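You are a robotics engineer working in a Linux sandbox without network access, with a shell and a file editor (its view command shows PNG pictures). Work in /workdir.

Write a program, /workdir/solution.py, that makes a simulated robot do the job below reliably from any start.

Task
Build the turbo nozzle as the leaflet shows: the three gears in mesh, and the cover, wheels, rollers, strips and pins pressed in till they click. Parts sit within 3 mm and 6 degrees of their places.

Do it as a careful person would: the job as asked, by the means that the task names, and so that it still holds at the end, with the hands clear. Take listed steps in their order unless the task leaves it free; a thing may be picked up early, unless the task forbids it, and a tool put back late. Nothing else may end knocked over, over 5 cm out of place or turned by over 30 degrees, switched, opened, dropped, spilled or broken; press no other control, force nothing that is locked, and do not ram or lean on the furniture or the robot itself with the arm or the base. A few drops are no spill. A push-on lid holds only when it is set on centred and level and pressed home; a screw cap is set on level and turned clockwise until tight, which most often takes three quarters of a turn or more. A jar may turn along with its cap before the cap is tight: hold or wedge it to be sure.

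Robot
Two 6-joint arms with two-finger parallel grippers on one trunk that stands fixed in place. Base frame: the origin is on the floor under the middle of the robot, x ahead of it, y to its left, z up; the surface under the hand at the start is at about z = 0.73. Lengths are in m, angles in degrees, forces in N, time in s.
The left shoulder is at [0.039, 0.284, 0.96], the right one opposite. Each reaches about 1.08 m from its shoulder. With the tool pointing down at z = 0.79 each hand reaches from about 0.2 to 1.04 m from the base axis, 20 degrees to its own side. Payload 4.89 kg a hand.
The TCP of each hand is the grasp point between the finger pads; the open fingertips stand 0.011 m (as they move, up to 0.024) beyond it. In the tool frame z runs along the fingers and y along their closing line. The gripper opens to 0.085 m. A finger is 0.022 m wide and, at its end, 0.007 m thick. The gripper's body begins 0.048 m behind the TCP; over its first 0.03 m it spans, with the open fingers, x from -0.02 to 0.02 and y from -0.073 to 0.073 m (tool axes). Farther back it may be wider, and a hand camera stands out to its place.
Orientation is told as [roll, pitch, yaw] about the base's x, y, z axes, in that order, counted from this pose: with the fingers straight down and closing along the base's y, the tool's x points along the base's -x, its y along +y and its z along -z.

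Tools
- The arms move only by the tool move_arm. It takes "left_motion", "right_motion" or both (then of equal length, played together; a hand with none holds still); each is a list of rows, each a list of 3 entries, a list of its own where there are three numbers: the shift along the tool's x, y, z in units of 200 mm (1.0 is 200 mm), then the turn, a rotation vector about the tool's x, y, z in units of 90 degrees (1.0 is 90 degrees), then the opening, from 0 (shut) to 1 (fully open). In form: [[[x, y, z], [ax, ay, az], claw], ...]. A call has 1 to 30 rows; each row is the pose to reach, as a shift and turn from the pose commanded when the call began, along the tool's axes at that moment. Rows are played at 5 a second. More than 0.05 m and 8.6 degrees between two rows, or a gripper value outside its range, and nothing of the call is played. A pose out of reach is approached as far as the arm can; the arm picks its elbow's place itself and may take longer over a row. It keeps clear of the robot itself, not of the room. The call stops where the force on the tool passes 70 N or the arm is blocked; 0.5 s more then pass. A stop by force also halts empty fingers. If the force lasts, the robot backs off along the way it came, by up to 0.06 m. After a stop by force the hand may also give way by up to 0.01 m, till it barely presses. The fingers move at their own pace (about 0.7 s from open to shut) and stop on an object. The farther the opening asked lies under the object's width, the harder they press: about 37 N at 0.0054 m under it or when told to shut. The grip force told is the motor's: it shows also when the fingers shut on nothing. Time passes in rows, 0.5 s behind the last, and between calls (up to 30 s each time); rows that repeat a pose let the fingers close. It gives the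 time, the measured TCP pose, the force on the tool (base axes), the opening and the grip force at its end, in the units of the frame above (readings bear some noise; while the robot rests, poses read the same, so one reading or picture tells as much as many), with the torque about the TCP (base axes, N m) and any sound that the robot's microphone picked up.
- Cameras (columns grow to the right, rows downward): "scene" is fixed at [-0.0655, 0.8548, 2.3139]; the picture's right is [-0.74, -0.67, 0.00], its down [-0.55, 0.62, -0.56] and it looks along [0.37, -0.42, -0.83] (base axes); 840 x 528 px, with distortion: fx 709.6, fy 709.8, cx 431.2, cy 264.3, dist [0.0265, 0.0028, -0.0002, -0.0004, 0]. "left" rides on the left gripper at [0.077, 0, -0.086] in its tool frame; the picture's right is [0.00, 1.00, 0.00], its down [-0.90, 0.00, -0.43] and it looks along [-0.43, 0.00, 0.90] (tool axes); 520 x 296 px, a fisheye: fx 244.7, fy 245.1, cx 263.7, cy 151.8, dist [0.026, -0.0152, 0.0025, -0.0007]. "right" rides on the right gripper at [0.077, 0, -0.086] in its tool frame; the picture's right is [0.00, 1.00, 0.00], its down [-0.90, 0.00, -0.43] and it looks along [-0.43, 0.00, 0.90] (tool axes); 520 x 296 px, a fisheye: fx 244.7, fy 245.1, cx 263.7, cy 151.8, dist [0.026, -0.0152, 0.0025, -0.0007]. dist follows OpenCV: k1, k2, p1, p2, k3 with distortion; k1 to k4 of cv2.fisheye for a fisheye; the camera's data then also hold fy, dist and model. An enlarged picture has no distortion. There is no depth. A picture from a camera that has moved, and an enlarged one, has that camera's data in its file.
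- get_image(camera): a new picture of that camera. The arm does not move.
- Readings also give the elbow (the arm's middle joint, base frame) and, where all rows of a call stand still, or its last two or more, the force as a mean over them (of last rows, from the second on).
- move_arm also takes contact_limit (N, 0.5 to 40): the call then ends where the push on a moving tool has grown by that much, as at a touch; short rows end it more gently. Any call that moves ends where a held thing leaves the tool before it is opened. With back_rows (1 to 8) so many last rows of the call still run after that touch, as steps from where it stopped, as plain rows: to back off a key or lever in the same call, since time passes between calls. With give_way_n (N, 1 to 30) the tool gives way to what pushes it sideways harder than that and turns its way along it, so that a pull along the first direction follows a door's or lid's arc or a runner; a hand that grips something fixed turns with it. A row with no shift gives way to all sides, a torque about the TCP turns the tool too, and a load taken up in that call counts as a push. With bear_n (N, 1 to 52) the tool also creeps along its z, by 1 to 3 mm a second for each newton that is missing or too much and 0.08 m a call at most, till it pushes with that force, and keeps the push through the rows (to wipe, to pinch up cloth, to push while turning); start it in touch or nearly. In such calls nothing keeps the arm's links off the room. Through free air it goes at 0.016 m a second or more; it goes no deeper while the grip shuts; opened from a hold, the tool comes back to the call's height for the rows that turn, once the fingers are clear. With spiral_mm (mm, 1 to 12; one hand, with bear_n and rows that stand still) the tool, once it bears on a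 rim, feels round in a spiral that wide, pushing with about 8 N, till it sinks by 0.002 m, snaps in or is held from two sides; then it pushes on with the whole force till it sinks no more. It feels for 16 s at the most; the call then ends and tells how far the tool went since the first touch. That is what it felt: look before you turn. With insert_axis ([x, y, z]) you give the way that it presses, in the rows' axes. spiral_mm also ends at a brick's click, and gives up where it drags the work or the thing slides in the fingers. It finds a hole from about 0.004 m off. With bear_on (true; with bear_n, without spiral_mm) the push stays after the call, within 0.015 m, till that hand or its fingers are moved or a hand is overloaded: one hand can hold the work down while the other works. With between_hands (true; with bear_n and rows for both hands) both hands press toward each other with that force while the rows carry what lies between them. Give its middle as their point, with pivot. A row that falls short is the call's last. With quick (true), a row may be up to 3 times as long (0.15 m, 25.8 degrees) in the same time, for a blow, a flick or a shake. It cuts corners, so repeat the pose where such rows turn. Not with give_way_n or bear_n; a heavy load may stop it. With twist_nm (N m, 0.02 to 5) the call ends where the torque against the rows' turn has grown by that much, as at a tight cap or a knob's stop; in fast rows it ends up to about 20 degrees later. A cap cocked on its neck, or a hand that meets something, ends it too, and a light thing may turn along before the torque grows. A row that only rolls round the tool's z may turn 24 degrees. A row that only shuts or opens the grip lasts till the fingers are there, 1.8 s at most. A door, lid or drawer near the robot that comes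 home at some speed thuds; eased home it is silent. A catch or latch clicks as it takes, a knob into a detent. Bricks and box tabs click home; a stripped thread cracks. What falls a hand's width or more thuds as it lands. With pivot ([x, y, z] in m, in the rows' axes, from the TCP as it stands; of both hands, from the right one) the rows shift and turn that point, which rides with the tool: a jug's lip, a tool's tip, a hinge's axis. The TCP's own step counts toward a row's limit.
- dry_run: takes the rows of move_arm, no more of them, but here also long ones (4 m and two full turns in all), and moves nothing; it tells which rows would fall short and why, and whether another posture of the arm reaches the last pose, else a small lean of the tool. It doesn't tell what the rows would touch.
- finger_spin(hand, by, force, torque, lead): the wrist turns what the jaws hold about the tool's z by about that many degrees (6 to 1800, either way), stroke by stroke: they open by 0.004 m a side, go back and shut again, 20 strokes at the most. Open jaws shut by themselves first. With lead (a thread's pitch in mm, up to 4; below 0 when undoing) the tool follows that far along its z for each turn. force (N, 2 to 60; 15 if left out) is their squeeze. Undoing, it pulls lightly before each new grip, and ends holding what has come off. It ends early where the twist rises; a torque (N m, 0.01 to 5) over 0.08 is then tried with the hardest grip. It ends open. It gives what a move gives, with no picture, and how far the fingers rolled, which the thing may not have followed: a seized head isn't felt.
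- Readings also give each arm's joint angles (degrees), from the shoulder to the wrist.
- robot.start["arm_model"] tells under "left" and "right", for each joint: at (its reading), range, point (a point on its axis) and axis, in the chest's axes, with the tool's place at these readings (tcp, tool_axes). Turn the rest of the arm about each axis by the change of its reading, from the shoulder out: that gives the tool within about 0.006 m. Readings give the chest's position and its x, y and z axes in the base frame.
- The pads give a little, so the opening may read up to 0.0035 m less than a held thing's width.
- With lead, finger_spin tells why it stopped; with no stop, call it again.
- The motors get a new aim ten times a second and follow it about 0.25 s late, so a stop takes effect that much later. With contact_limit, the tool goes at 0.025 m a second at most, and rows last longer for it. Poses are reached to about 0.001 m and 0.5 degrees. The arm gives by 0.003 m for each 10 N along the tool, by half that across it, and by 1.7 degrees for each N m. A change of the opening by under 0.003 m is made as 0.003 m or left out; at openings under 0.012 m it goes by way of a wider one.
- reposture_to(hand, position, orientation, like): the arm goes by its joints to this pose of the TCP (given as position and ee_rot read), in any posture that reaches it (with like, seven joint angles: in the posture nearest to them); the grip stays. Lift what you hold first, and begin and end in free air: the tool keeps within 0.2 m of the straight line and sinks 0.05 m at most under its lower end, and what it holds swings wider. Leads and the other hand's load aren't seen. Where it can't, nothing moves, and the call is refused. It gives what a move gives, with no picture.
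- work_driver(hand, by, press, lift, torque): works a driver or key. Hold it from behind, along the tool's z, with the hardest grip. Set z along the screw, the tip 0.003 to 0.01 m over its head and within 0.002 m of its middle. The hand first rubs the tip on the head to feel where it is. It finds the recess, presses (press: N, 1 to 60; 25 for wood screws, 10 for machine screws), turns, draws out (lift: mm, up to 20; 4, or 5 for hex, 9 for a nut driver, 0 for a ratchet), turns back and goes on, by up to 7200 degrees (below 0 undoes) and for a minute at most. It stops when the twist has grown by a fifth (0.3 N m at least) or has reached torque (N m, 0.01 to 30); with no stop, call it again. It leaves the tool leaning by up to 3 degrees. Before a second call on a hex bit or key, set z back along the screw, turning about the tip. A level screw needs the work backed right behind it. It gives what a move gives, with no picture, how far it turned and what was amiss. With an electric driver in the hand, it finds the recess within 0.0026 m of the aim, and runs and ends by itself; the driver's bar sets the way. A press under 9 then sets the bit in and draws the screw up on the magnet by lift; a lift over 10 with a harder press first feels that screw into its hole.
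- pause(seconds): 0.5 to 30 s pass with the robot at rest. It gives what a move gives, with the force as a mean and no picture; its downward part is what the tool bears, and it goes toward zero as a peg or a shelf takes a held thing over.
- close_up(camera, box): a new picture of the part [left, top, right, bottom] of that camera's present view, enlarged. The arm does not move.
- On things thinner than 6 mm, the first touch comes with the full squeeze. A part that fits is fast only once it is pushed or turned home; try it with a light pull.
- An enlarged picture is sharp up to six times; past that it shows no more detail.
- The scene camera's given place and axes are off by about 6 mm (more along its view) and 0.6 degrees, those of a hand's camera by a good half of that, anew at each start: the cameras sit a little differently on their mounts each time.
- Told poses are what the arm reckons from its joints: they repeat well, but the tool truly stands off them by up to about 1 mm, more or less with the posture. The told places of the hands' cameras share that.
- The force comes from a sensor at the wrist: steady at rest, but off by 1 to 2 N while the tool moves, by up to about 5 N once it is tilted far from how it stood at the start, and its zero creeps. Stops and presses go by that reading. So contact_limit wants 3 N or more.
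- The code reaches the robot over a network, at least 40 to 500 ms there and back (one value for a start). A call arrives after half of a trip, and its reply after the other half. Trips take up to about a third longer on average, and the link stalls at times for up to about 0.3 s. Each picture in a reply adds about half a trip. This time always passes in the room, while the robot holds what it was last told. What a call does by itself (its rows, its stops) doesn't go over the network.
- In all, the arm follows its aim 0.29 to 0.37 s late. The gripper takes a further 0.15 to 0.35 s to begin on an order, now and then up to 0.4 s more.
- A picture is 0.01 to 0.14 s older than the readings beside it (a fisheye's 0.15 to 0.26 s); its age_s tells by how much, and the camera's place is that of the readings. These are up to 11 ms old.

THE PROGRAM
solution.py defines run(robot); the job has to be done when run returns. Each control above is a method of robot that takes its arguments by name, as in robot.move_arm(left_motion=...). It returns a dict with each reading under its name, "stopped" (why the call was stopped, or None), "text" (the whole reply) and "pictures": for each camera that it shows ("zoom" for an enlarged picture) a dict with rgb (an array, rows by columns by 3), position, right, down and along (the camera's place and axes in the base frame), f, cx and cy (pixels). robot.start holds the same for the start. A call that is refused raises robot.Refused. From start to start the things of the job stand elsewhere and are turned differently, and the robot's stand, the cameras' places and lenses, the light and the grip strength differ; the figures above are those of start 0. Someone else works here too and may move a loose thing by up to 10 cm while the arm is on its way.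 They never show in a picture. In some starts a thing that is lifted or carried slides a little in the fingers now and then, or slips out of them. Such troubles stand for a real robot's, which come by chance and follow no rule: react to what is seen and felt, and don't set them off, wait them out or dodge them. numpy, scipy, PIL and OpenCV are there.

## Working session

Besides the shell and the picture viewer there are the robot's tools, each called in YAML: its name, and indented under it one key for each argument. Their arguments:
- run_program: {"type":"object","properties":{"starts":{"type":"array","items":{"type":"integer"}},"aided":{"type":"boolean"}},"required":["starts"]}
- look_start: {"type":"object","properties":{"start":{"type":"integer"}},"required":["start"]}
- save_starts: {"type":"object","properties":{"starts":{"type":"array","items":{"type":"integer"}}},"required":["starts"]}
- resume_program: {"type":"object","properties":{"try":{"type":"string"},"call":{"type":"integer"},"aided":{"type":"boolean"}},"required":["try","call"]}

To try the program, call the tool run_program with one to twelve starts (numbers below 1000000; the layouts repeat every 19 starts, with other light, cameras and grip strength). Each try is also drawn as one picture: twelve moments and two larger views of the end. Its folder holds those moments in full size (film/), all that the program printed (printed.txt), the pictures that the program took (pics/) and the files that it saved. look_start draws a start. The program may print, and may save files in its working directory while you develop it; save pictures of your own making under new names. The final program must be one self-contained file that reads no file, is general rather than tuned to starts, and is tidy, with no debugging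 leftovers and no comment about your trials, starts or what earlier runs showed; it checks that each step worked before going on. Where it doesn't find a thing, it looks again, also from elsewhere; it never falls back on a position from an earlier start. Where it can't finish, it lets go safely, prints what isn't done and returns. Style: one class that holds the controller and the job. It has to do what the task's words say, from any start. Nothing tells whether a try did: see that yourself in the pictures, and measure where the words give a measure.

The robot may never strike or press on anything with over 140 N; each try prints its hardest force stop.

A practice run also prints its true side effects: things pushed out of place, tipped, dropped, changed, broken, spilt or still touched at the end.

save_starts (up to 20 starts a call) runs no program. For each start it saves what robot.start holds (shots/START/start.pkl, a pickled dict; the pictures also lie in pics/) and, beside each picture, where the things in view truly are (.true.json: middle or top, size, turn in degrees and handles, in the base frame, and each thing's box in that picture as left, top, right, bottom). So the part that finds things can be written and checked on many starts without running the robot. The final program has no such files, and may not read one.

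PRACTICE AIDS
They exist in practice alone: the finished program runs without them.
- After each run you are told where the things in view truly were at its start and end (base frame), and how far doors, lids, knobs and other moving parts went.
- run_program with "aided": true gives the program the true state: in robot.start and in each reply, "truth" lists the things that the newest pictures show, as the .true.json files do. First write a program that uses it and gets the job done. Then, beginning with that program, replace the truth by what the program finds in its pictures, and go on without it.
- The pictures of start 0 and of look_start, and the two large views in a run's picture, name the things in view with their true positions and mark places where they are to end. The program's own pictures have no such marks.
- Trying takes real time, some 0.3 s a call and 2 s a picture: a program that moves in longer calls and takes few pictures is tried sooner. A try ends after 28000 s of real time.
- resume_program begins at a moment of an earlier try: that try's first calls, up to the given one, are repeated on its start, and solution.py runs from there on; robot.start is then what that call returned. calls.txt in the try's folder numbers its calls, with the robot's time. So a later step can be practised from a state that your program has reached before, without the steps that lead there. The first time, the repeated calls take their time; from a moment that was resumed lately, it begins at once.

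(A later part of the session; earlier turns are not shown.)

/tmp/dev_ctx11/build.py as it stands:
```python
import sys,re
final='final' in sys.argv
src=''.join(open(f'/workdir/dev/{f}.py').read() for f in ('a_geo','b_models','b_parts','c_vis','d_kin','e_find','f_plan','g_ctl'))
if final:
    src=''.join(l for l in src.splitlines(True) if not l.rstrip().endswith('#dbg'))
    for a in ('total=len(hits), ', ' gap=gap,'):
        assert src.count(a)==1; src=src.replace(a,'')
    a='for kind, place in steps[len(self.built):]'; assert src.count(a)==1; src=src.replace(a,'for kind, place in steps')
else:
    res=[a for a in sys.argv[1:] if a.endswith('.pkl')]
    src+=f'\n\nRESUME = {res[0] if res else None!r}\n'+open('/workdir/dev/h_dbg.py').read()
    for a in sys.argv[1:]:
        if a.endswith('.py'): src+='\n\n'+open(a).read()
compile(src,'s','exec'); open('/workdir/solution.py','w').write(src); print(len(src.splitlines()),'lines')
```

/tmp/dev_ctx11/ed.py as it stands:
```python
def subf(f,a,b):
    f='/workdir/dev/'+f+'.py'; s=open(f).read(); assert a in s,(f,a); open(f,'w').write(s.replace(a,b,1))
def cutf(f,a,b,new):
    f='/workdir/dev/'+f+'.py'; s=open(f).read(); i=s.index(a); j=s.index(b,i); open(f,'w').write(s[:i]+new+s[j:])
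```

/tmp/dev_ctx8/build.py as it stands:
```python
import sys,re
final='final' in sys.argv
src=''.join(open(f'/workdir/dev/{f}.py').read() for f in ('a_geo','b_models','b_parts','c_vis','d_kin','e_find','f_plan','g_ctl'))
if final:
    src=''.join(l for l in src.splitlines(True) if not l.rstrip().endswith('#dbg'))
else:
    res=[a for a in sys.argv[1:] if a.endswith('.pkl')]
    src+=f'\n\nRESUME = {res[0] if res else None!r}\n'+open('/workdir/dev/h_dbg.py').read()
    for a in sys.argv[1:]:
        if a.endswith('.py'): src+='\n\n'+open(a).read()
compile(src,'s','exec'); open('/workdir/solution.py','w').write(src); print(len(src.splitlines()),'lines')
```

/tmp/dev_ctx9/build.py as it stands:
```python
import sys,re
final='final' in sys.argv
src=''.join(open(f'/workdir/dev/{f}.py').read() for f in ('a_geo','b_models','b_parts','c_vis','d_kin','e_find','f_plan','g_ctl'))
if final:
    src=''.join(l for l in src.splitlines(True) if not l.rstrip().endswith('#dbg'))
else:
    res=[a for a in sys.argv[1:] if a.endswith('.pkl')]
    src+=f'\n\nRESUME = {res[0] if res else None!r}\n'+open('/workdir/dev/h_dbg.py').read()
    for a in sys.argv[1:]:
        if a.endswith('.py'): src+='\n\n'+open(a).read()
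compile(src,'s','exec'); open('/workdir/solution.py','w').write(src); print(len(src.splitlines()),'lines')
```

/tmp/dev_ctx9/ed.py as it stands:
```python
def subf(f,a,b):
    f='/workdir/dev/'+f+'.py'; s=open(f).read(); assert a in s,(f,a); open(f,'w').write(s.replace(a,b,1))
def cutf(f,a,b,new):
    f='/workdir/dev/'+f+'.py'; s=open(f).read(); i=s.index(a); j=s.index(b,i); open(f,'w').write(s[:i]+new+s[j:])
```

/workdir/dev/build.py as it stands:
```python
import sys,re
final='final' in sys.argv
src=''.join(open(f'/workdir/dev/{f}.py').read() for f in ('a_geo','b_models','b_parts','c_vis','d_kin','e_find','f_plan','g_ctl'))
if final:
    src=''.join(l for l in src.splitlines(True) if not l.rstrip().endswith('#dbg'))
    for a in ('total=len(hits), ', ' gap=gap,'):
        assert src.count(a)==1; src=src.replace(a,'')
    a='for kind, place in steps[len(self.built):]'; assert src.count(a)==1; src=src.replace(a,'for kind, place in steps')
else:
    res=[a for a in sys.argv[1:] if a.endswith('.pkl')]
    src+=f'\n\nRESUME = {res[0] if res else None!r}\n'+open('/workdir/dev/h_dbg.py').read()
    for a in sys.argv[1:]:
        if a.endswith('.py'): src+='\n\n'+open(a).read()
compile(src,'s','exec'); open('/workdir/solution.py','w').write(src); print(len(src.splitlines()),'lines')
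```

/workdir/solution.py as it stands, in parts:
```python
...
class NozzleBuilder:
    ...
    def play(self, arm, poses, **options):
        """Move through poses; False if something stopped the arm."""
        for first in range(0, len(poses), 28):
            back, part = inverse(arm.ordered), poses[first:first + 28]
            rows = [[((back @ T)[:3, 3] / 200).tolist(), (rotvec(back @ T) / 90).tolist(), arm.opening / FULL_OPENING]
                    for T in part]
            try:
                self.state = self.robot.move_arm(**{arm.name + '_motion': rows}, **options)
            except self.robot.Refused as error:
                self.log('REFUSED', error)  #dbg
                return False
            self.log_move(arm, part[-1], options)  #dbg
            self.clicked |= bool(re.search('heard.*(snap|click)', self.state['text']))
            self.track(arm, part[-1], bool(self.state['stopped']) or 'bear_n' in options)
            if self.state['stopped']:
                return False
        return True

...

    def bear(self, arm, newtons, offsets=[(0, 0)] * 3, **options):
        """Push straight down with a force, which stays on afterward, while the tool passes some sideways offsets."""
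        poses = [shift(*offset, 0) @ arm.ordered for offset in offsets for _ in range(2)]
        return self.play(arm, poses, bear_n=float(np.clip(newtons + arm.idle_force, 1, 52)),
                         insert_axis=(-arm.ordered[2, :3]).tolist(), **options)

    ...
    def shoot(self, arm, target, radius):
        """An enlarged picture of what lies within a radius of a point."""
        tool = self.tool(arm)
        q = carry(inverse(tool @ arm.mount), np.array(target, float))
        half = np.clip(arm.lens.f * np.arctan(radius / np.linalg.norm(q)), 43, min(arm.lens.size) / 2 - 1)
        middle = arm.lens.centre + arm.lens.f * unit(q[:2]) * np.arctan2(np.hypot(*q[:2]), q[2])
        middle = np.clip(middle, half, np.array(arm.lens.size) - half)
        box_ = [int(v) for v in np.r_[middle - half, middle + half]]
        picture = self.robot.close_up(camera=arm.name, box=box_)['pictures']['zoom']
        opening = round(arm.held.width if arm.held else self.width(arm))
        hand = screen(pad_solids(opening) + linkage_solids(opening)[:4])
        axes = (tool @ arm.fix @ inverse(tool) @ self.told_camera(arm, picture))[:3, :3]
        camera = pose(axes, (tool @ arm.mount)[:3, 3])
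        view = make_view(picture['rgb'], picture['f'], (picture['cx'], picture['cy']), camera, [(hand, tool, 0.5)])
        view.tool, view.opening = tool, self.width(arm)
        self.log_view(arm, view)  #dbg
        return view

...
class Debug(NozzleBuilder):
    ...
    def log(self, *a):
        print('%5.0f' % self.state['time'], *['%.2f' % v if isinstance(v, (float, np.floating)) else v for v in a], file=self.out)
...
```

```bash
cd /workdir; python3 - <<'E'
exec(open('/workdir/dev/ed.py').read())
subf('g_ctl','except self.robot.Refused as error:','except self.robot.Refused:')
subf('g_ctl',"self.log('REFUSED', error)","self.log('REFUSED')")
subf('g_ctl',"box_ = [int(v)","window = [int(v)")
subf('g_ctl',"box=box_)","box=window)")
subf('g_ctl',"offsets=[(0, 0)] * 3,","offsets=((0, 0),) * 3,")
E
python3 dev/build.py final; python3 -m pyflakes solution.py 2>&1 | head; python3 - <<'E'
import ast,re
src=open('/workdir/solution.py').read(); t=ast.parse(src)
print([n.name for n in t.body if isinstance(n,ast.ClassDef)], max(map(len,src.split('\n'))), re.findall(r'dbg|open\(|pickle|self\.log|truth|print\(',src))
for f in ast.walk(t):
    if isinstance(f,ast.FunctionDef):
        st={n.id for n in ast.walk(f) if isinstance(n,ast.Name) and isinstance(n.ctx,ast.Store)}|{a.arg for a in f.args.args}
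        ld={n.id for n in ast.walk(f) if isinstance(n,ast.Name) and isinstance(n.ctx,ast.Load)}
        if st-ld-{'_','self'}: print(f.name,st-ld-{'_','self'})
        if len(re.findall(r'\b'+f.name+r'\b',src))<2: print('unused',f.name)
E
diff dev/final_a.txt solution.py; cp solution.py dev/final_b.txt
```

```text
1984 lines
python3.13: No module named pyflakes
['NozzleBuilder'] 124 ['print(', 'print(', 'print(', 'print(', 'print(', 'print(']
unused __init__
338c338,339
<     out from it, and sidestep the offset along x with which it is brought in."""
---
>     out from it, sidestep the offset along x with which it is brought in, and askew lists further ways in which it may
>     lie among the housing's ribs."""
344c345
<              sidestep=0.0, step=1.5):
---
>              sidestep=0.0, askew=(), step=1.5):
349c350
<                       middle=(low + high) / 2, radius=np.linalg.norm(high - low) / 2)
---
>                       askew=askew, middle=(low + high) / 2, radius=np.linalg.norm(high - low) / 2)
365c366,368
<               flat_hold(1, 13, (-13, 13), (-17, 17), where=lambda u, v: (np.abs(u) > 4.4) | (v < 1))], flat_ways[:3]),
---
>               flat_hold(1, 13, (-13, 13), (-17, 17), where=lambda u, v: (np.abs(u) > 4.4) | (v < 1))], flat_ways[:3],
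>              askew=[spin(axis, angle) for axis in (X, Y) for angle in (30, 60, 120, 150)] +
>              [spin(Y, angle) @ spin(X, 90) for angle in (30, 60)]),
735c738
<     """The parts of an evenly coloured area that lie between sharp edges: a white thing may be no brighter than the board."""
---
>     """The parts of an evenly coloured area between sharp edges: a white thing may be no brighter than the board."""
853c856
< def resting_rotations(name):
---
> def resting_rotations(name, among_ribs):
856c859
<     for rest in kind.rests:
---
>     for rest in kind.rests + list(kind.askew if among_ribs else ()):
906c909,910
<     starts = guesses(views[0], kind, pixel, reach, resting_rotations(kind.name), 5 if len(views) > 1 else 2)
---
>     rotations = resting_rotations(kind.name, in_housing(on_level(views[0], pixel, 25.0)))
>     starts = guesses(views[0], kind, pixel, reach, rotations, 5 if len(views) > 1 else 2)
969a974,1000
> def unevenness(views, T):
>     """How much the middle of a bearing block's solid end, in a pose, stands out from its sides, as it would if the
>     slot were there; middling if no view tells."""
>     faces = [(along(2, np.arange(-14.0, -4), 0, s * 6.5), s * Y) for s in (1, -1)]
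>     signs, weights = [20.0], [0.03]
>     for view, (line, normal) in product(views, faces + [(along(1, np.arange(-4.5, 5), 0, -17), -Z)]):
>         eye, points = view.camera[:3, 3], carry(T, (line[:, None] + np.outer([-8.7, 8.7, -2, 0, 2], X)).reshape(-1, 3))
>         facing = unit(eye - points[0]) @ T[:3, :3] @ normal
>         covered = [hidden(other, carry(inverse(at), points), carry(inverse(at), eye), 1.0) for other, at, _ in view.screens]
>         rows = project(view, points).reshape(-1, 5, 2)[~np.any(covered, 0).reshape(-1, 5).any(1)]
>         if facing > 0.15 and len(rows) > 2:
>             colours = cv2.remap(view.smooth, rows.astype(np.float32), None, cv2.INTER_LINEAR)
>             contrast = np.linalg.norm(colours[:, 2:] - colours[:, :2].mean(1, keepdims=True), axis=-1)
>             signs.append(np.median(contrast.max(1)))
>             weights.append(facing)
>     return np.average(signs, weights=weights)
> 
> 
> def end_for_end(thing, views):
>     """A finding, reversed if that agrees better with some views. A bearing block shows nearly the same edges either
>     way, so its solid end has to tell."""
>     reverse = fitted(thing.kind, thing.T @ turn(X, 180), views)
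>     if thing.kind.name == 'bearing block':
>         return reverse if unevenness(views, thing.T) > 1.5 * unevenness(views, reverse.T) + 8 else thing
>     return best_of([thing, reverse]) if thing.kind.turned else thing
> 
> 
1025,1026c1056,1057
<         level = cv2.dilate(top, cv2.getStructuringElement(cv2.MORPH_ELLIPSE, (size, size))) + min(margin, 0.5 * margin + 0.7)
<         maps.append(np.pad(level, 1, constant_values=TALLEST))
---
>         level = cv2.dilate(top, cv2.getStructuringElement(cv2.MORPH_ELLIPSE, (size, size)))
>         maps.append(np.pad(level + min(margin, 0.5 * margin + 0.7), 1, constant_values=TALLEST))
1342c1373
<             except self.robot.Refused as error:
---
>             except self.robot.Refused:
1367c1398
<     def bear(self, arm, newtons, offsets=[(0, 0)] * 3, **options):
---
>     def bear(self, arm, newtons, offsets=((0, 0),) * 3, **options):
1442,1443c1473,1474
<         box_ = [int(v) for v in np.r_[middle - half, middle + half]]
<         picture = self.robot.close_up(camera=arm.name, box=box_)['pictures']['zoom']
---
>         window = [int(v) for v in np.r_[middle - half, middle + half]]
>         picture = self.robot.close_up(camera=arm.name, box=window)['pictures']['zoom']
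1622c1653
<         return found
---
>         return end_for_end(found, views)
1809,1814c1840,1849
<         """Build in the held part, trying a little to each side if it doesn't go in at once. A hold with which it
<         twice goes in but doesn't click is given up."""
<         kind, entries, self.clicked = arm.held.kind, 0, False
<         probes = PROBES if self.travel(arm, shift(0, 0, HOVER) @ plan.put.tool) else []
<         for attempt, offset in enumerate(probes):
<             goal = self.aim(arm, plan, attempt > 0) if self.holding(arm) and entries < 2 else None
---
>         """Build in the held part, trying a little to each side if it doesn't go in at once. A hold is given up
>         if the part twice goes in but doesn't click, or twice sticks after it has slid to a narrower spot. If the way
>         to the place is barred, whatever lies there is to be looked at afresh."""
>         kind, faults, self.clicked = arm.held.kind, 0, False
>         barred = not self.travel(arm, shift(0, 0, HOVER) @ plan.put.tool)
>         if barred:
>             self.leads.append(plan.put.part[:2, 3])
>             self.missed = []
>         for attempt, offset in enumerate([] if barred else PROBES):
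>             goal = self.aim(arm, plan, attempt > 0) if self.holding(arm) and faults < 2 else None
1819c1854
<             entries += entered
---
>             faults += entered or arm.held.width < plan.width - 4
```

run_program:
  starts: [3011,3012,3013,3014,3015,3016,3017,3018,3019,3020,3021,3022]

```text
start 3011: the program ran to its end; ended at 982 s after 441 calls; force stops 0; side effects: none; picture: runs/037_start3011/film.png
truly, at the start (base frame, m): white bearing block middle [0.551, 0.475, 0.736], turned 55.0 degrees; white bearing block middle [0.553, 0.386, 0.759], turned -50.0 degrees; brush roll middle [0.8, 0.341, 0.757], turned -26.0 degrees; idler gear middle [0.656, 0.297, 0.755], turned -137.0 degrees; yellow turbine middle [0.795, 0.005, 0.762], turned -65.0 degrees; nozzle sole middle [0.77, -0.195, 0.755], turned -90.0 degrees; large rear wheel middle [0.703, -0.197, 0.753], turned -27.0 degrees; small blue roller middle [0.62, -0.16, 0.754], turned -90.0 degrees; bristle strip middle [0.582, -0.169, 0.748], turned -96.0 degrees; red lock pin middle [0.803, -0.375, 0.739], turned -118.0 degrees; large rear wheel middle [0.498, -0.156, 0.742], turned 180.0 degrees; small blue roller middle [0.664, -0.293, 0.751], turned 44.0 degrees; bristle strip middle [0.595, -0.35, 0.748], turned 2.0 degrees; red lock pin middle [0.716, -0.326, 0.751], turned -46.0 degrees; clear turbine cover middle [0.51, 0.264, 0.754], turned 34.0 degrees; nozzle housing middle [0.639, 0.04, 0.763], turned -90.0 degrees
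truly, at the end (base frame, m): white bearing block middle [0.592, 0.138, 0.763], turned -90.0 degrees; white bearing block middle [0.592, -0.056, 0.763], turned -90.0 degrees; brush roll middle [0.592, 0.041, 0.768], turned -90.0 degrees; idler gear middle [0.623, 0.006, 0.768], turned -90.0 degrees; yellow turbine middle [0.645, 0.033, 0.768], turned -90.0 degrees; nozzle sole middle [0.592, 0.041, 0.773], turned -90.0 degrees; large rear wheel middle [0.662, -0.047, 0.77], turned 90.0 degrees; small blue roller middle [0.554, 0.121, 0.779], turned 90.0 degrees; bristle strip middle [0.629, 0.133, 0.771], turned -90.0 degrees; red lock pin middle [0.593, 0.163, 0.767], turned 63.0 degrees; large rear wheel middle [0.663, 0.129, 0.77], turned -90.0 degrees; small blue roller middle [0.553, -0.039, 0.779], turned -90.0 degrees; bristle strip middle [0.628, -0.051, 0.771], turned -90.0 degrees; red lock pin middle [0.592, -0.081, 0.767], turned -87.0 degrees; clear turbine cover middle [0.647, 0.041, 0.777], turned -90.0 degrees
The turbo nozzle is built.

start 3012: the program ran to its end; ended at 1188 s after 463 calls; force stops 0; side effects: none; picture: runs/037_start3012/film.png
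truly, at the start (base frame, m): white bearing block middle [0.547, 0.234, 0.759], turned 92.0 degrees; white bearing block middle [0.626, 0.291, 0.759], turned -162.0 degrees; brush roll middle [0.77, 0.31, 0.761], turned -90.0 degrees; idler gear middle [0.67, 0.497, 0.739], turned -43.0 degrees; yellow turbine middle [0.69, 0.248, 0.764], turned -90.0 degrees; nozzle sole middle [0.77, -0.195, 0.755], turned -90.0 degrees; large rear wheel middle [0.661, -0.144, 0.753], turned 180.0 degrees; small blue roller middle [0.62, -0.16, 0.754], turned -90.0 degrees; bristle strip middle [0.583, -0.215, 0.748], turned -137.0 degrees; red lock pin middle [0.662, -0.299, 0.751], turned 155.0 degrees; large rear wheel middle [0.52, -0.151, 0.753], turned 180.0 degrees; small blue roller middle [0.667, -0.45, 0.739], turned -144.0 degrees; bristle strip middle [0.445, -0.28, 0.736], turned 62.0 degrees; red lock pin middle [0.617, -0.262, 0.751], turned -173.0 degrees; clear turbine cover middle [0.527, 0.37, 0.758], turned 71.0 degrees; nozzle housing middle [0.639, 0.04, 0.763], turned -90.0 degrees
truly, at the end (base frame, m): white bearing block middle [0.591, -0.055, 0.763], turned 90.0 degrees; white bearing block middle [0.591, 0.139, 0.763], turned -90.0 degrees; brush roll middle [0.591, 0.042, 0.768], turned -90.0 degrees; idler gear middle [0.622, 0.008, 0.768], turned 90.0 degrees; yellow turbine middle [0.643, 0.034, 0.768], turned -90.0 degrees; nozzle sole middle [0.591, 0.042, 0.773], turned -90.0 degrees; large rear wheel middle [0.661, 0.13, 0.77], turned -90.0 degrees; small blue roller middle [0.552, 0.122, 0.779], turned -90.0 degrees; bristle strip middle [0.628, -0.05, 0.771], turned 90.0 degrees; red lock pin middle [0.592, -0.08, 0.767], turned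 -83.0 degrees; large rear wheel middle [0.662, -0.046, 0.77], turned -90.0 degrees; small blue roller middle [0.553, -0.038, 0.779], turned -90.0 degrees; bristle strip middle [0.627, 0.134, 0.771], turned 90.0 degrees; red lock pin middle [0.591, 0.164, 0.767], turned 117.0 degrees; clear turbine cover middle [0.646, 0.042, 0.777], turned -90.0 degrees
The turbo nozzle is built.

start 3013: the program ran to its end; ended at 1066 s after 468 calls; force stops 0; side effects: none; picture: runs/037_start3013/film.png
truly, at the start (base frame, m): white bearing block middle [0.645, 0.523, 0.736], turned 145.0 degrees; white bearing block middle [0.683, 0.521, 0.736], turned -56.0 degrees; brush roll middle [0.76, 0.463, 0.758], turned -86.0 degrees; idler gear middle [0.88, 0.346, 0.743], turned -65.0 degrees; yellow turbine middle [0.802, 0.299, 0.762], turned 49.0 degrees; nozzle sole middle [0.82, -0.145, 0.755], turned -90.0 degrees; large rear wheel middle [0.74, -0.11, 0.763], turned -90.0 degrees; small blue roller middle [0.853, 0.066, 0.751], turned -122.0 degrees; bristle strip middle [0.554, -0.149, 0.742], turned -90.0 degrees; red lock pin middle [0.693, -0.325, 0.739], turned 63.0 degrees; large rear wheel middle [0.645, -0.148, 0.753], turned 175.0 degrees; small blue roller middle [0.745, -0.283, 0.751], turned 154.0 degrees; bristle strip middle [0.578, -0.33, 0.736], turned 2.0 degrees; red lock pin middle [0.542, -0.038, 0.739], turned -170.0 degrees; clear turbine cover middle [0.559, 0.389, 0.753], turned 118.0 degrees; nozzle housing middle [0.689, 0.09, 0.763], turned -90.0 degrees
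truly, at the end (base frame, m): white bearing block middle [0.643, -0.006, 0.763], turned 90.0 degrees; white bearing block middle [0.642, 0.188, 0.763], turned -90.0 degrees; brush roll middle [0.642, 0.091, 0.768], turned -90.0 degrees; idler gear middle [0.673, 0.057, 0.768], turned -90.0 degrees; yellow turbine middle [0.695, 0.083, 0.768], turned -90.0 degrees; nozzle sole middle [0.643, 0.091, 0.773], turned -90.0 degrees; large rear wheel middle [0.712, 0.003, 0.77], turned -90.0 degrees; small blue roller middle [0.603, 0.171, 0.779], turned -90.0 degrees; bristle strip middle [0.678, -0.001, 0.771], turned -90.0 degrees; red lock pin middle [0.642, -0.031, 0.767], turned -40.0 degrees; large rear wheel middle [0.712, 0.179, 0.77], turned -90.0 degrees; small blue roller middle [0.603, 0.011, 0.779], turned -90.0 degrees; bristle strip middle [0.678, 0.183, 0.771], turned 90.0 degrees; red lock pin middle [0.642, 0.213, 0.767], turned 147.0 degrees; clear turbine cover middle [0.697, 0.091, 0.777], turned -90.0 degrees
The turbo nozzle is built.

start 3014: the program ran to its end; ended at 1124 s after 461 calls; force stops 0; side effects: none; picture: runs/037_start3014/film.png
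truly, at the start (base frame, m): white bearing block middle [0.42, 0.313, 0.743], turned -93.0 degrees; white bearing block middle [0.558, 0.299, 0.759], turned -143.0 degrees; brush roll middle [0.901, 0.444, 0.746], turned -59.0 degrees; idler gear middle [0.648, 0.407, 0.755], turned -76.0 degrees; yellow turbine middle [0.723, 0.083, 0.762], turned 106.0 degrees; nozzle sole middle [0.72, -0.195, 0.755], turned -90.0 degrees; large rear wheel middle [0.656, -0.19, 0.753], turned -160.0 degrees; small blue roller middle [0.57, -0.16, 0.754], turned -90.0 degrees; bristle strip middle [0.452, -0.105, 0.744], turned -115.0 degrees; red lock pin middle [0.61, -0.403, 0.739], turned -163.0 degrees; large rear wheel middle [0.475, -0.181, 0.753], turned -160.0 degrees; small blue roller middle [0.666, -0.377, 0.739], turned -174.0 degrees; bristle strip middle [0.482, -0.295, 0.748], turned -25.0 degrees; red lock pin middle [0.54, -0.122, 0.751], turned -41.0 degrees; clear turbine cover middle [0.525, 0.415, 0.758], turned -174.0 degrees; nozzle housing middle [0.589, 0.04, 0.763], turned -90.0 degrees
truly, at the end (base frame, m): white bearing block middle [0.542, 0.138, 0.763], turned 90.0 degrees; white bearing block middle [0.542, -0.056, 0.763], turned -90.0 degrees; brush roll middle [0.542, 0.042, 0.768], turned -90.0 degrees; idler gear middle [0.573, 0.007, 0.768], turned -90.0 degrees; yellow turbine middle [0.594, 0.033, 0.768], turned -90.0 degrees; nozzle sole middle [0.542, 0.041, 0.773], turned -90.0 degrees; large rear wheel middle [0.612, -0.047, 0.77], turned 90.0 degrees; small blue roller middle [0.503, -0.039, 0.779], turned -90.0 degrees; bristle strip middle [0.578, -0.051, 0.771], turned -90.0 degrees; red lock pin middle [0.542, -0.081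, 0.767], turned 117.0 degrees; large rear wheel middle [0.612, 0.129, 0.77], turned 90.0 degrees; small blue roller middle [0.503, 0.121, 0.779], turned -90.0 degrees; bristle strip middle [0.578, 0.133, 0.771], turned -90.0 degrees; red lock pin middle [0.542, 0.163, 0.767], turned 101.0 degrees; clear turbine cover middle [0.597, 0.041, 0.777], turned -90.0 degrees
The turbo nozzle is built.

start 3015: the program ran to its end; ended at 1098 s after 435 calls; force stops 0; side effects: none; picture: runs/037_start3015/film.png
truly, at the start (base frame, m): white bearing block middle [0.516, 0.399, 0.759], turned 82.0 degrees; white bearing block middle [0.536, 0.466, 0.759], turned 60.0 degrees; brush roll middle [0.77, 0.36, 0.761], turned -90.0 degrees; idler gear middle [0.721, 0.362, 0.755], turned 32.0 degrees; yellow turbine middle [0.69, 0.297, 0.764], turned -90.0 degrees; nozzle sole middle [0.77, -0.145, 0.755], turned -90.0 degrees; large rear wheel middle [0.69, -0.11, 0.763], turned -90.0 degrees; small blue roller middle [0.791, 0.053, 0.751], turned 151.0 degrees; bristle strip middle [0.741, -0.311, 0.748], turned -10.0 degrees; red lock pin middle [0.658, -0.188, 0.751], turned 134.0 degrees; large rear wheel middle [0.654, -0.299, 0.753], turned -16.0 degrees; small blue roller middle [0.62, -0.18, 0.754], turned -90.0 degrees; bristle strip middle [0.481, -0.206, 0.741], turned -49.0 degrees; red lock pin middle [0.598, -0.085, 0.751], turned 98.0 degrees; clear turbine cover middle [0.612, 0.472, 0.757], turned 91.0 degrees; nozzle housing middle [0.639, 0.09, 0.763], turned -90.0 degrees
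truly, at the end (base frame, m): white bearing block middle [0.592, 0.188, 0.763], turned 90.0 degrees; white bearing block middle [0.593, -0.006, 0.763], turned 90.0 degrees; brush roll middle [0.593, 0.091, 0.768], turned -90.0 degrees; idler gear middle [0.623, 0.058, 0.768], turned 90.0 degrees; yellow turbine middle [0.644, 0.084, 0.768], turned -90.0 degrees; nozzle sole middle [0.592, 0.091, 0.773], turned -90.0 degrees; large rear wheel middle [0.663, 0.003, 0.77], turned -90.0 degrees; small blue roller middle [0.554, 0.171, 0.779], turned -90.0 degrees; bristle strip middle [0.629, 0.183, 0.771], turned 90.0 degrees; red lock pin middle [0.593, 0.213, 0.767], turned 100.0 degrees; large rear wheel middle [0.663, 0.179, 0.77], turned 90.0 degrees; small blue roller middle [0.554, 0.011, 0.779], turned -90.0 degrees; bristle strip middle [0.629, -0.001, 0.771], turned -90.0 degrees; red lock pin middle [0.593, -0.031, 0.767], turned -79.0 degrees; clear turbine cover middle [0.648, 0.091, 0.777], turned -90.0 degrees
The turbo nozzle is built.

start 3016: the program ran to its end; ended at 940 s after 434 calls; force stops 0; side effects: none; picture: runs/037_start3016/film.png
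truly, at the start (base frame, m): white bearing block middle [0.555, 0.237, 0.759], turned 88.0 degrees; white bearing block middle [0.529, 0.38, 0.759], turned -2.0 degrees; brush roll middle [0.77, 0.26, 0.761], turned -90.0 degrees; idler gear middle [0.729, 0.405, 0.743], turned 55.0 degrees; yellow turbine middle [0.658, 0.199, 0.762], turned 28.0 degrees; nozzle sole middle [0.77, -0.245, 0.755], turned -90.0 degrees; large rear wheel middle [0.715, -0.239, 0.753], turned -163.0 degrees; small blue roller middle [0.655, -0.181, 0.751], turned 94.0 degrees; bristle strip middle [0.513, -0.247, 0.748], turned 138.0 degrees; red lock pin middle [0.479, -0.216, 0.739], turned 86.0 degrees; large rear wheel middle [0.667, -0.303, 0.753], turned -163.0 degrees; small blue roller middle [0.62, -0.28, 0.754], turned -90.0 degrees; bristle strip middle [0.596, -0.438, 0.741], turned -150.0 degrees; red lock pin middle [0.671, -0.39, 0.751], turned -73.0 degrees; clear turbine cover middle [0.505, 0.295, 0.755], turned 13.0 degrees; nozzle housing middle [0.639, -0.01, 0.763], turned -90.0 degrees
truly, at the end (base frame, m): white bearing block middle [0.591, -0.106, 0.763], turned 90.0 degrees; white bearing block middle [0.591, 0.088, 0.763], turned -90.0 degrees; brush roll middle [0.592, -0.009, 0.768], turned -90.0 degrees; idler gear middle [0.622, -0.043, 0.768], turned 90.0 degrees; yellow turbine middle [0.644, -0.017, 0.768], turned -90.0 degrees; nozzle sole middle [0.591, -0.009, 0.773], turned -90.0 degrees; large rear wheel middle [0.661, -0.097, 0.77], turned -90.0 degrees; small blue roller middle [0.552, -0.089, 0.779], turned 90.0 degrees; bristle strip middle [0.627, -0.101, 0.771], turned 90.0 degrees; red lock pin middle [0.591, 0.113, 0.767],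 turned -176.0 degrees; large rear wheel middle [0.661, 0.079, 0.77], turned 90.0 degrees; small blue roller middle [0.552, 0.071, 0.779], turned -90.0 degrees; bristle strip middle [0.627, 0.083, 0.771], turned 90.0 degrees; red lock pin middle [0.592, -0.131, 0.767], turned -101.0 degrees; clear turbine cover middle [0.646, -0.009, 0.777], turned -90.0 degrees
The turbo nozzle is built.

start 3017: the program ran to its end; ended at 790 s after 390 calls; force stops 0; side effects: none; picture: runs/037_start3017/film.png
truly, at the start (base frame, m): white bearing block middle [0.584, 0.373, 0.736], turned 174.0 degrees; white bearing block middle [0.481, 0.136, 0.736], turned -77.0 degrees; brush roll middle [0.8, 0.273, 0.758], turned 68.0 degrees; idler gear middle [0.698, 0.277, 0.755], turned 127.0 degrees; yellow turbine middle [0.69, 0.148, 0.764], turned -90.0 degrees; nozzle sole middle [0.77, -0.295, 0.755], turned -90.0 degrees; large rear wheel middle [0.69, -0.26, 0.763], turned -90.0 degrees; small blue roller middle [0.633, -0.289, 0.751], turned -102.0 degrees; bristle strip middle [0.498, -0.22, 0.747], turned 90.0 degrees; red lock pin middle [0.729, -0.544, 0.739], turned -116.0 degrees; large rear wheel middle [0.661, -0.387, 0.753], turned -10.0 degrees; small blue roller middle [0.625, -0.452, 0.751], turned 153.0 degrees; bristle strip middle [0.511, -0.438, 0.747], turned 134.0 degrees; red lock pin middle [0.668, -0.453, 0.751], turned 166.0 degrees; clear turbine cover middle [0.535, 0.235, 0.758], turned -82.0 degrees; nozzle housing middle [0.639, -0.06, 0.763], turned -90.0 degrees
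truly, at the end (base frame, m): white bearing block middle [0.592, -0.156, 0.763], turned -90.0 degrees; white bearing block middle [0.592, 0.038, 0.763], turned 90.0 degrees; brush roll middle [0.592, -0.06, 0.768], turned -90.0 degrees; idler gear middle [0.622, -0.094, 0.768], turned 90.0 degrees; yellow turbine middle [0.644, -0.067, 0.768], turned -90.0 degrees; nozzle sole middle [0.592, -0.06, 0.773], turned -90.0 degrees; large rear wheel middle [0.662, -0.147, 0.77], turned -90.0 degrees; small blue roller middle [0.553, 0.021, 0.779], turned -90.0 degrees; bristle strip middle [0.628, 0.033, 0.771], turned 90.0 degrees; red lock pin middle [0.592, -0.181, 0.767], turned 62.0 degrees; large rear wheel middle [0.662, 0.029, 0.77], turned 90.0 degrees; small blue roller middle [0.553, -0.139, 0.779], turned -90.0 degrees; bristle strip middle [0.628, -0.151, 0.771], turned 90.0 degrees; red lock pin middle [0.592, 0.063, 0.767], turned 116.0 degrees; clear turbine cover middle [0.647, -0.059, 0.777], turned -90.0 degrees
The turbo nozzle is built.

start 3018: the program ran to its end; ended at 1038 s after 427 calls; force stops 0; side effects: none; picture: runs/037_start3018/film.png
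truly, at the start (base frame, m): white bearing block middle [0.503, 0.272, 0.759], turned -52.0 degrees; white bearing block middle [0.539, 0.357, 0.747], turned 3.0 degrees; brush roll middle [0.879, 0.203, 0.746], turned 23.0 degrees; idler gear middle [0.642, 0.337, 0.755], turned 7.0 degrees; yellow turbine middle [0.639, 0.147, 0.764], turned -90.0 degrees; nozzle sole middle [0.72, -0.295, 0.755], turned -90.0 degrees; large rear wheel middle [0.64, -0.26, 0.763], turned -90.0 degrees; small blue roller middle [0.57, -0.26, 0.754], turned -90.0 degrees; bristle strip middle [0.452, -0.243, 0.745], turned 132.0 degrees; red lock pin middle [0.571, -0.396, 0.759], turned -109.0 degrees; large rear wheel middle [0.624, -0.366, 0.753], turned -160.0 degrees; small blue roller middle [0.526, -0.312, 0.751], turned 51.0 degrees; bristle strip middle [0.455, -0.401, 0.745], turned -7.0 degrees; red lock pin middle [0.673, -0.48, 0.739], turned -136.0 degrees; clear turbine cover middle [0.504, 0.145, 0.758], turned -121.0 degrees; nozzle housing middle [0.589, -0.06, 0.763], turned -90.0 degrees
truly, at the end (base frame, m): white bearing block middle [0.542, -0.156, 0.763], turned -90.0 degrees; white bearing block middle [0.542, 0.038, 0.763], turned -90.0 degrees; brush roll middle [0.541, -0.059, 0.768], turned -90.0 degrees; idler gear middle [0.573, -0.093, 0.768], turned 90.0 degrees; yellow turbine middle [0.595, -0.067, 0.768], turned -90.0 degrees; nozzle sole middle [0.542, -0.059, 0.773], turned -90.0 degrees; large rear wheel middle [0.612, -0.147, 0.77], turned -90.0 degrees; small blue roller middle [0.503, 0.021, 0.779], turned -90.0 degrees; bristle strip middle [0.578, -0.151, 0.771], turned 90.0 degrees; red lock pin middle [0.542, -0.181, 0.767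], turned 175.0 degrees; large rear wheel middle [0.612, 0.029, 0.77], turned 90.0 degrees; small blue roller middle [0.503, -0.139, 0.779], turned 90.0 degrees; bristle strip middle [0.578, 0.033, 0.771], turned -90.0 degrees; red lock pin middle [0.542, 0.063, 0.767], turned 125.0 degrees; clear turbine cover middle [0.597, -0.059, 0.777], turned -90.0 degrees
The turbo nozzle is built.

start 3019: the program ran to its end; ended at 918 s after 447 calls; force stops 0; side effects: none; picture: runs/037_start3019/film.png
truly, at the start (base frame, m): white bearing block middle [0.74, 0.237, 0.759], turned 157.0 degrees; white bearing block middle [0.627, 0.273, 0.759], turned -133.0 degrees; brush roll middle [0.87, 0.21, 0.761], turned -90.0 degrees; idler gear middle [0.824, 0.289, 0.755], turned 17.0 degrees; yellow turbine middle [0.79, 0.148, 0.764], turned -90.0 degrees; nozzle sole middle [0.87, -0.295, 0.755], turned -90.0 degrees; large rear wheel middle [0.895, -0.126, 0.753], turned -30.0 degrees; small blue roller middle [0.744, -0.228, 0.751], turned 166.0 degrees; bristle strip middle [0.67, -0.25, 0.748], turned -133.0 degrees; red lock pin middle [0.744, -0.442, 0.751], turned 12.0 degrees; large rear wheel middle [0.768, -0.301, 0.753], turned -30.0 degrees; small blue roller middle [0.601, -0.265, 0.739], turned -85.0 degrees; bristle strip middle [0.586, -0.444, 0.742], turned 156.0 degrees; red lock pin middle [0.695, -0.326, 0.751], turned 24.0 degrees; clear turbine cover middle [0.667, 0.121, 0.758], turned 0.0 degrees; nozzle housing middle [0.739, -0.06, 0.763], turned -90.0 degrees
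truly, at the end (base frame, m): white bearing block middle [0.693, 0.038, 0.763], turned 90.0 degrees; white bearing block middle [0.692, -0.156, 0.763], turned -90.0 degrees; brush roll middle [0.693, -0.059, 0.768], turned -90.0 degrees; yellow turbine middle [0.744, -0.067, 0.768], turned -90.0 degrees; nozzle sole middle [0.693, -0.059, 0.773], turned -90.0 degrees; large rear wheel middle [0.763, -0.147, 0.77], turned 90.0 degrees; small blue roller middle [0.654, 0.021, 0.779], turned 90.0 degrees; bristle strip middle [0.729, 0.033, 0.771], turned -90.0 degrees; red lock pin middle [0.693, 0.063, 0.767], turned 117.0 degrees; large rear wheel middle [0.763, 0.029, 0.77], turned 90.0 degrees; small blue roller middle [0.654, -0.139, 0.779], turned -90.0 degrees; bristle strip middle [0.729, -0.151, 0.771], turned 90.0 degrees; red lock pin middle [0.693, -0.181, 0.767], turned -77.0 degrees; clear turbine cover middle [0.748, -0.059, 0.777], turned -90.0 degrees
The turbo nozzle is built.

start 3020: the program ran to its end; ended at 979 s after 433 calls; force stops 0; side effects: none; picture: runs/037_start3020/film.png
truly, at the start (base frame, m): white bearing block middle [0.653, 0.38, 0.736], turned 53.0 degrees; white bearing block middle [0.734, 0.217, 0.759], turned -87.0 degrees; brush roll middle [0.87, 0.21, 0.761], turned -90.0 degrees; idler gear middle [0.783, 0.334, 0.755], turned -66.0 degrees; yellow turbine middle [0.71, 0.146, 0.762], turned 103.0 degrees; nozzle sole middle [0.87, -0.295, 0.755], turned -90.0 degrees; large rear wheel middle [0.766, -0.237, 0.753], turned -174.0 degrees; small blue roller middle [0.72, -0.26, 0.754], turned -90.0 degrees; bristle strip middle [0.635, -0.262, 0.748], turned -125.0 degrees; red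 lock pin middle [0.698, -0.303, 0.751], turned 103.0 degrees; large rear wheel middle [0.76, -0.468, 0.744], turned -90.0 degrees; small blue roller middle [0.574, -0.195, 0.739], turned -30.0 degrees; bristle strip middle [0.516, -0.359, 0.736], turned -56.0 degrees; red lock pin middle [0.754, -0.424, 0.751], turned -128.0 degrees; clear turbine cover middle [0.591, 0.26, 0.753], turned -93.0 degrees; nozzle housing middle [0.739, -0.06, 0.763], turned -90.0 degrees
truly, at the end (base frame, m): white bearing block middle [0.693, 0.038, 0.763], turned 90.0 degrees; white bearing block middle [0.693, -0.156, 0.763], turned -90.0 degrees; brush roll middle [0.693, -0.059, 0.768], turned -90.0 degrees; idler gear middle [0.724, -0.093, 0.768], turned -90.0 degrees; yellow turbine middle [0.745, -0.067, 0.768], turned -90.0 degrees; nozzle sole middle [0.693, -0.059, 0.773], turned -90.0 degrees; large rear wheel middle [0.763, 0.029, 0.77], turned -90.0 degrees; small blue roller middle [0.654, 0.021, 0.779], turned -90.0 degrees; bristle strip middle [0.729, -0.151, 0.771], turned -90.0 degrees; red lock pin middle [0.693, -0.181, 0.767], turned -131.0 degrees; large rear wheel middle [0.763, -0.147, 0.77], turned 90.0 degrees; small blue roller middle [0.654, -0.139, 0.779], turned 90.0 degrees; bristle strip middle [0.729, 0.033, 0.771], turned -90.0 degrees; red lock pin middle [0.693, 0.063, 0.767], turned 124.0 degrees; clear turbine cover middle [0.748, -0.059, 0.777], turned -90.0 degrees
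The turbo nozzle is built.

start 3021: the program ran to its end; ended at 4843 s after 1369 calls; force stops 0; side effects: none; picture: runs/037_start3021/film.png
truly, at the start (base frame, m): white bearing block middle [0.587, 0.433, 0.759], turned -54.0 degrees; white bearing block middle [0.504, 0.358, 0.747], turned -161.0 degrees; brush roll middle [0.925, 0.405, 0.746], turned -78.0 degrees; idler gear middle [0.654, 0.344, 0.755], turned 116.0 degrees; yellow turbine middle [0.69, 0.247, 0.764], turned -90.0 degrees; nozzle sole middle [0.77, -0.195, 0.755], turned -90.0 degrees; large rear wheel middle [0.782, 0.006, 0.753], turned -157.0 degrees; small blue roller middle [0.64, -0.136, 0.751], turned 40.0 degrees; bristle strip middle [0.499, -0.011, 0.743], turned -125.0 degrees; red lock pin middle [0.491, -0.165, 0.746], turned 169.0 degrees; large rear wheel middle [0.661, -0.24, 0.753], turned -157.0 degrees; small blue roller middle [0.599, -0.217, 0.751], turned 95.0 degrees; bristle strip middle [0.582, -0.337, 0.748], turned 94.0 degrees; red lock pin middle [0.649, -0.344, 0.751], turned 58.0 degrees; clear turbine cover middle [0.511, 0.261, 0.755], turned 167.0 degrees; nozzle housing middle [0.639, 0.04, 0.763], turned -90.0 degrees
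truly, at the end (base frame, m): white bearing block middle [0.591, -0.057, 0.763], turned -90.0 degrees; white bearing block middle [0.591, 0.137, 0.763], turned -90.0 degrees; brush roll middle [1.032, 0.394, 0.746], turned -91.0 degrees; idler gear middle [0.622, 0.006, 0.768], turned 90.0 degrees; yellow turbine middle [0.643, 0.032, 0.768], turned -90.0 degrees; nozzle sole middle [0.77, -0.195, 0.755], turned -90.0 degrees; large rear wheel middle [0.782, 0.006, 0.753], turned 34.0 degrees; small blue roller middle [0.64, -0.136, 0.751], turned 40.0 degrees; bristle strip middle [0.498, -0.011, 0.743], turned -125.0 degrees; red lock pin middle [0.491, -0.165, 0.746], turned 169.0 degrees; large rear wheel middle [0.661, -0.24, 0.753], turned 22.0 degrees; small blue roller middle [0.599, -0.217, 0.751], turned 95.0 degrees; bristle strip middle [0.582, -0.337, 0.748], turned 94.0 degrees; red lock pin middle [0.649, -0.344, 0.751], turned 58.0 degrees; clear turbine cover middle [0.511, 0.261, 0.755], turned 167.0 degrees
Not built in: brush roll, cover, roller, roller, bristle strip, bristle strip, wheel, wheel, sole, lock pin, lock pin.

start 3022: the program ran to its end; ended at 1031 s after 469 calls; force stops 0; side effects: none; picture: runs/037_start3022/film.png
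truly, at the start (base frame, m): white bearing block middle [0.523, 0.379, 0.759], turned 115.0 degrees; white bearing block middle [0.556, 0.316, 0.759], turned -7.0 degrees; brush roll middle [0.77, 0.26, 0.761], turned -90.0 degrees; idler gear middle [0.719, 0.335, 0.755], turned -19.0 degrees; yellow turbine middle [0.69, 0.198, 0.764], turned -90.0 degrees; nozzle sole middle [0.77, -0.245, 0.755], turned -90.0 degrees; large rear wheel middle [0.778, -0.019, 0.753], turned -83.0 degrees; small blue roller middle [0.66, -0.208, 0.751], turned 60.0 degrees; bristle strip middle [0.528, -0.246, 0.748], turned -166.0 degrees; red lock pin middle [0.704, -0.405, 0.751], turned 29.0 degrees; large rear wheel middle [0.708, -0.309, 0.753], turned -83.0 degrees; small blue roller middle [0.601, -0.18, 0.751], turned 107.0 degrees; bristle strip middle [0.597, -0.435, 0.742], turned -41.0 degrees; red lock pin middle [0.632, -0.329, 0.751], turned -137.0 degrees; clear turbine cover middle [0.502, 0.22, 0.754], turned 29.0 degrees; nozzle housing middle [0.639, -0.01, 0.763], turned -90.0 degrees
truly, at the end (base frame, m): white bearing block middle [0.592, 0.088, 0.763], turned 90.0 degrees; white bearing block middle [0.592, -0.106, 0.763], turned -90.0 degrees; brush roll middle [0.592, -0.009, 0.768], turned -90.0 degrees; idler gear middle [0.623, -0.043, 0.768], turned -90.0 degrees; yellow turbine middle [0.644, -0.017, 0.768], turned -90.0 degrees; nozzle sole middle [0.593, -0.009, 0.773], turned -90.0 degrees; large rear wheel middle [0.662, 0.079, 0.77], turned -90.0 degrees; small blue roller middle [0.553, -0.089, 0.779], turned -90.0 degrees; bristle strip middle [0.628, 0.083, 0.771], turned 90.0 degrees; red lock pin middle [0.592, 0.113, 0.767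], turned 116.0 degrees; large rear wheel middle [0.662, -0.097, 0.77], turned -90.0 degrees; small blue roller middle [0.553, 0.071, 0.779], turned -90.0 degrees; bristle strip middle [0.628, -0.101, 0.771], turned 90.0 degrees; red lock pin middle [0.592, -0.131, 0.767], turned -112.0 degrees; clear turbine cover middle [0.647, -0.009, 0.777], turned -89.0 degrees
The turbo nozzle is built.
```

```bash
cd /workdir; cmp solution.py dev/final_b.txt && echo same; wc -l solution.py; ls runs/037_start3021 runs/037_start3021/film | head -40; cat runs/037_start3021/printed.txt | tail -20; ls runs/037_start3021/pics | wc -l
```

```text
same
1984 solution.py
runs/037_start3021:
calls.txt
film
film.png
pics
printed.txt
solution.py

runs/037_start3021/film:
00_0s.png
01_83s.png
02_183s.png
03_455s.png
04_839s.png
05_1193s.png
06_1661s.png
07_2280s.png
08_2956s.png
09_3655s.png
10_4286s.png
11_4843s.png
Not built in: brush roll, cover, roller, roller, bristle strip, bristle strip, wheel, wheel, sole, lock pin, lock pin.
970
```

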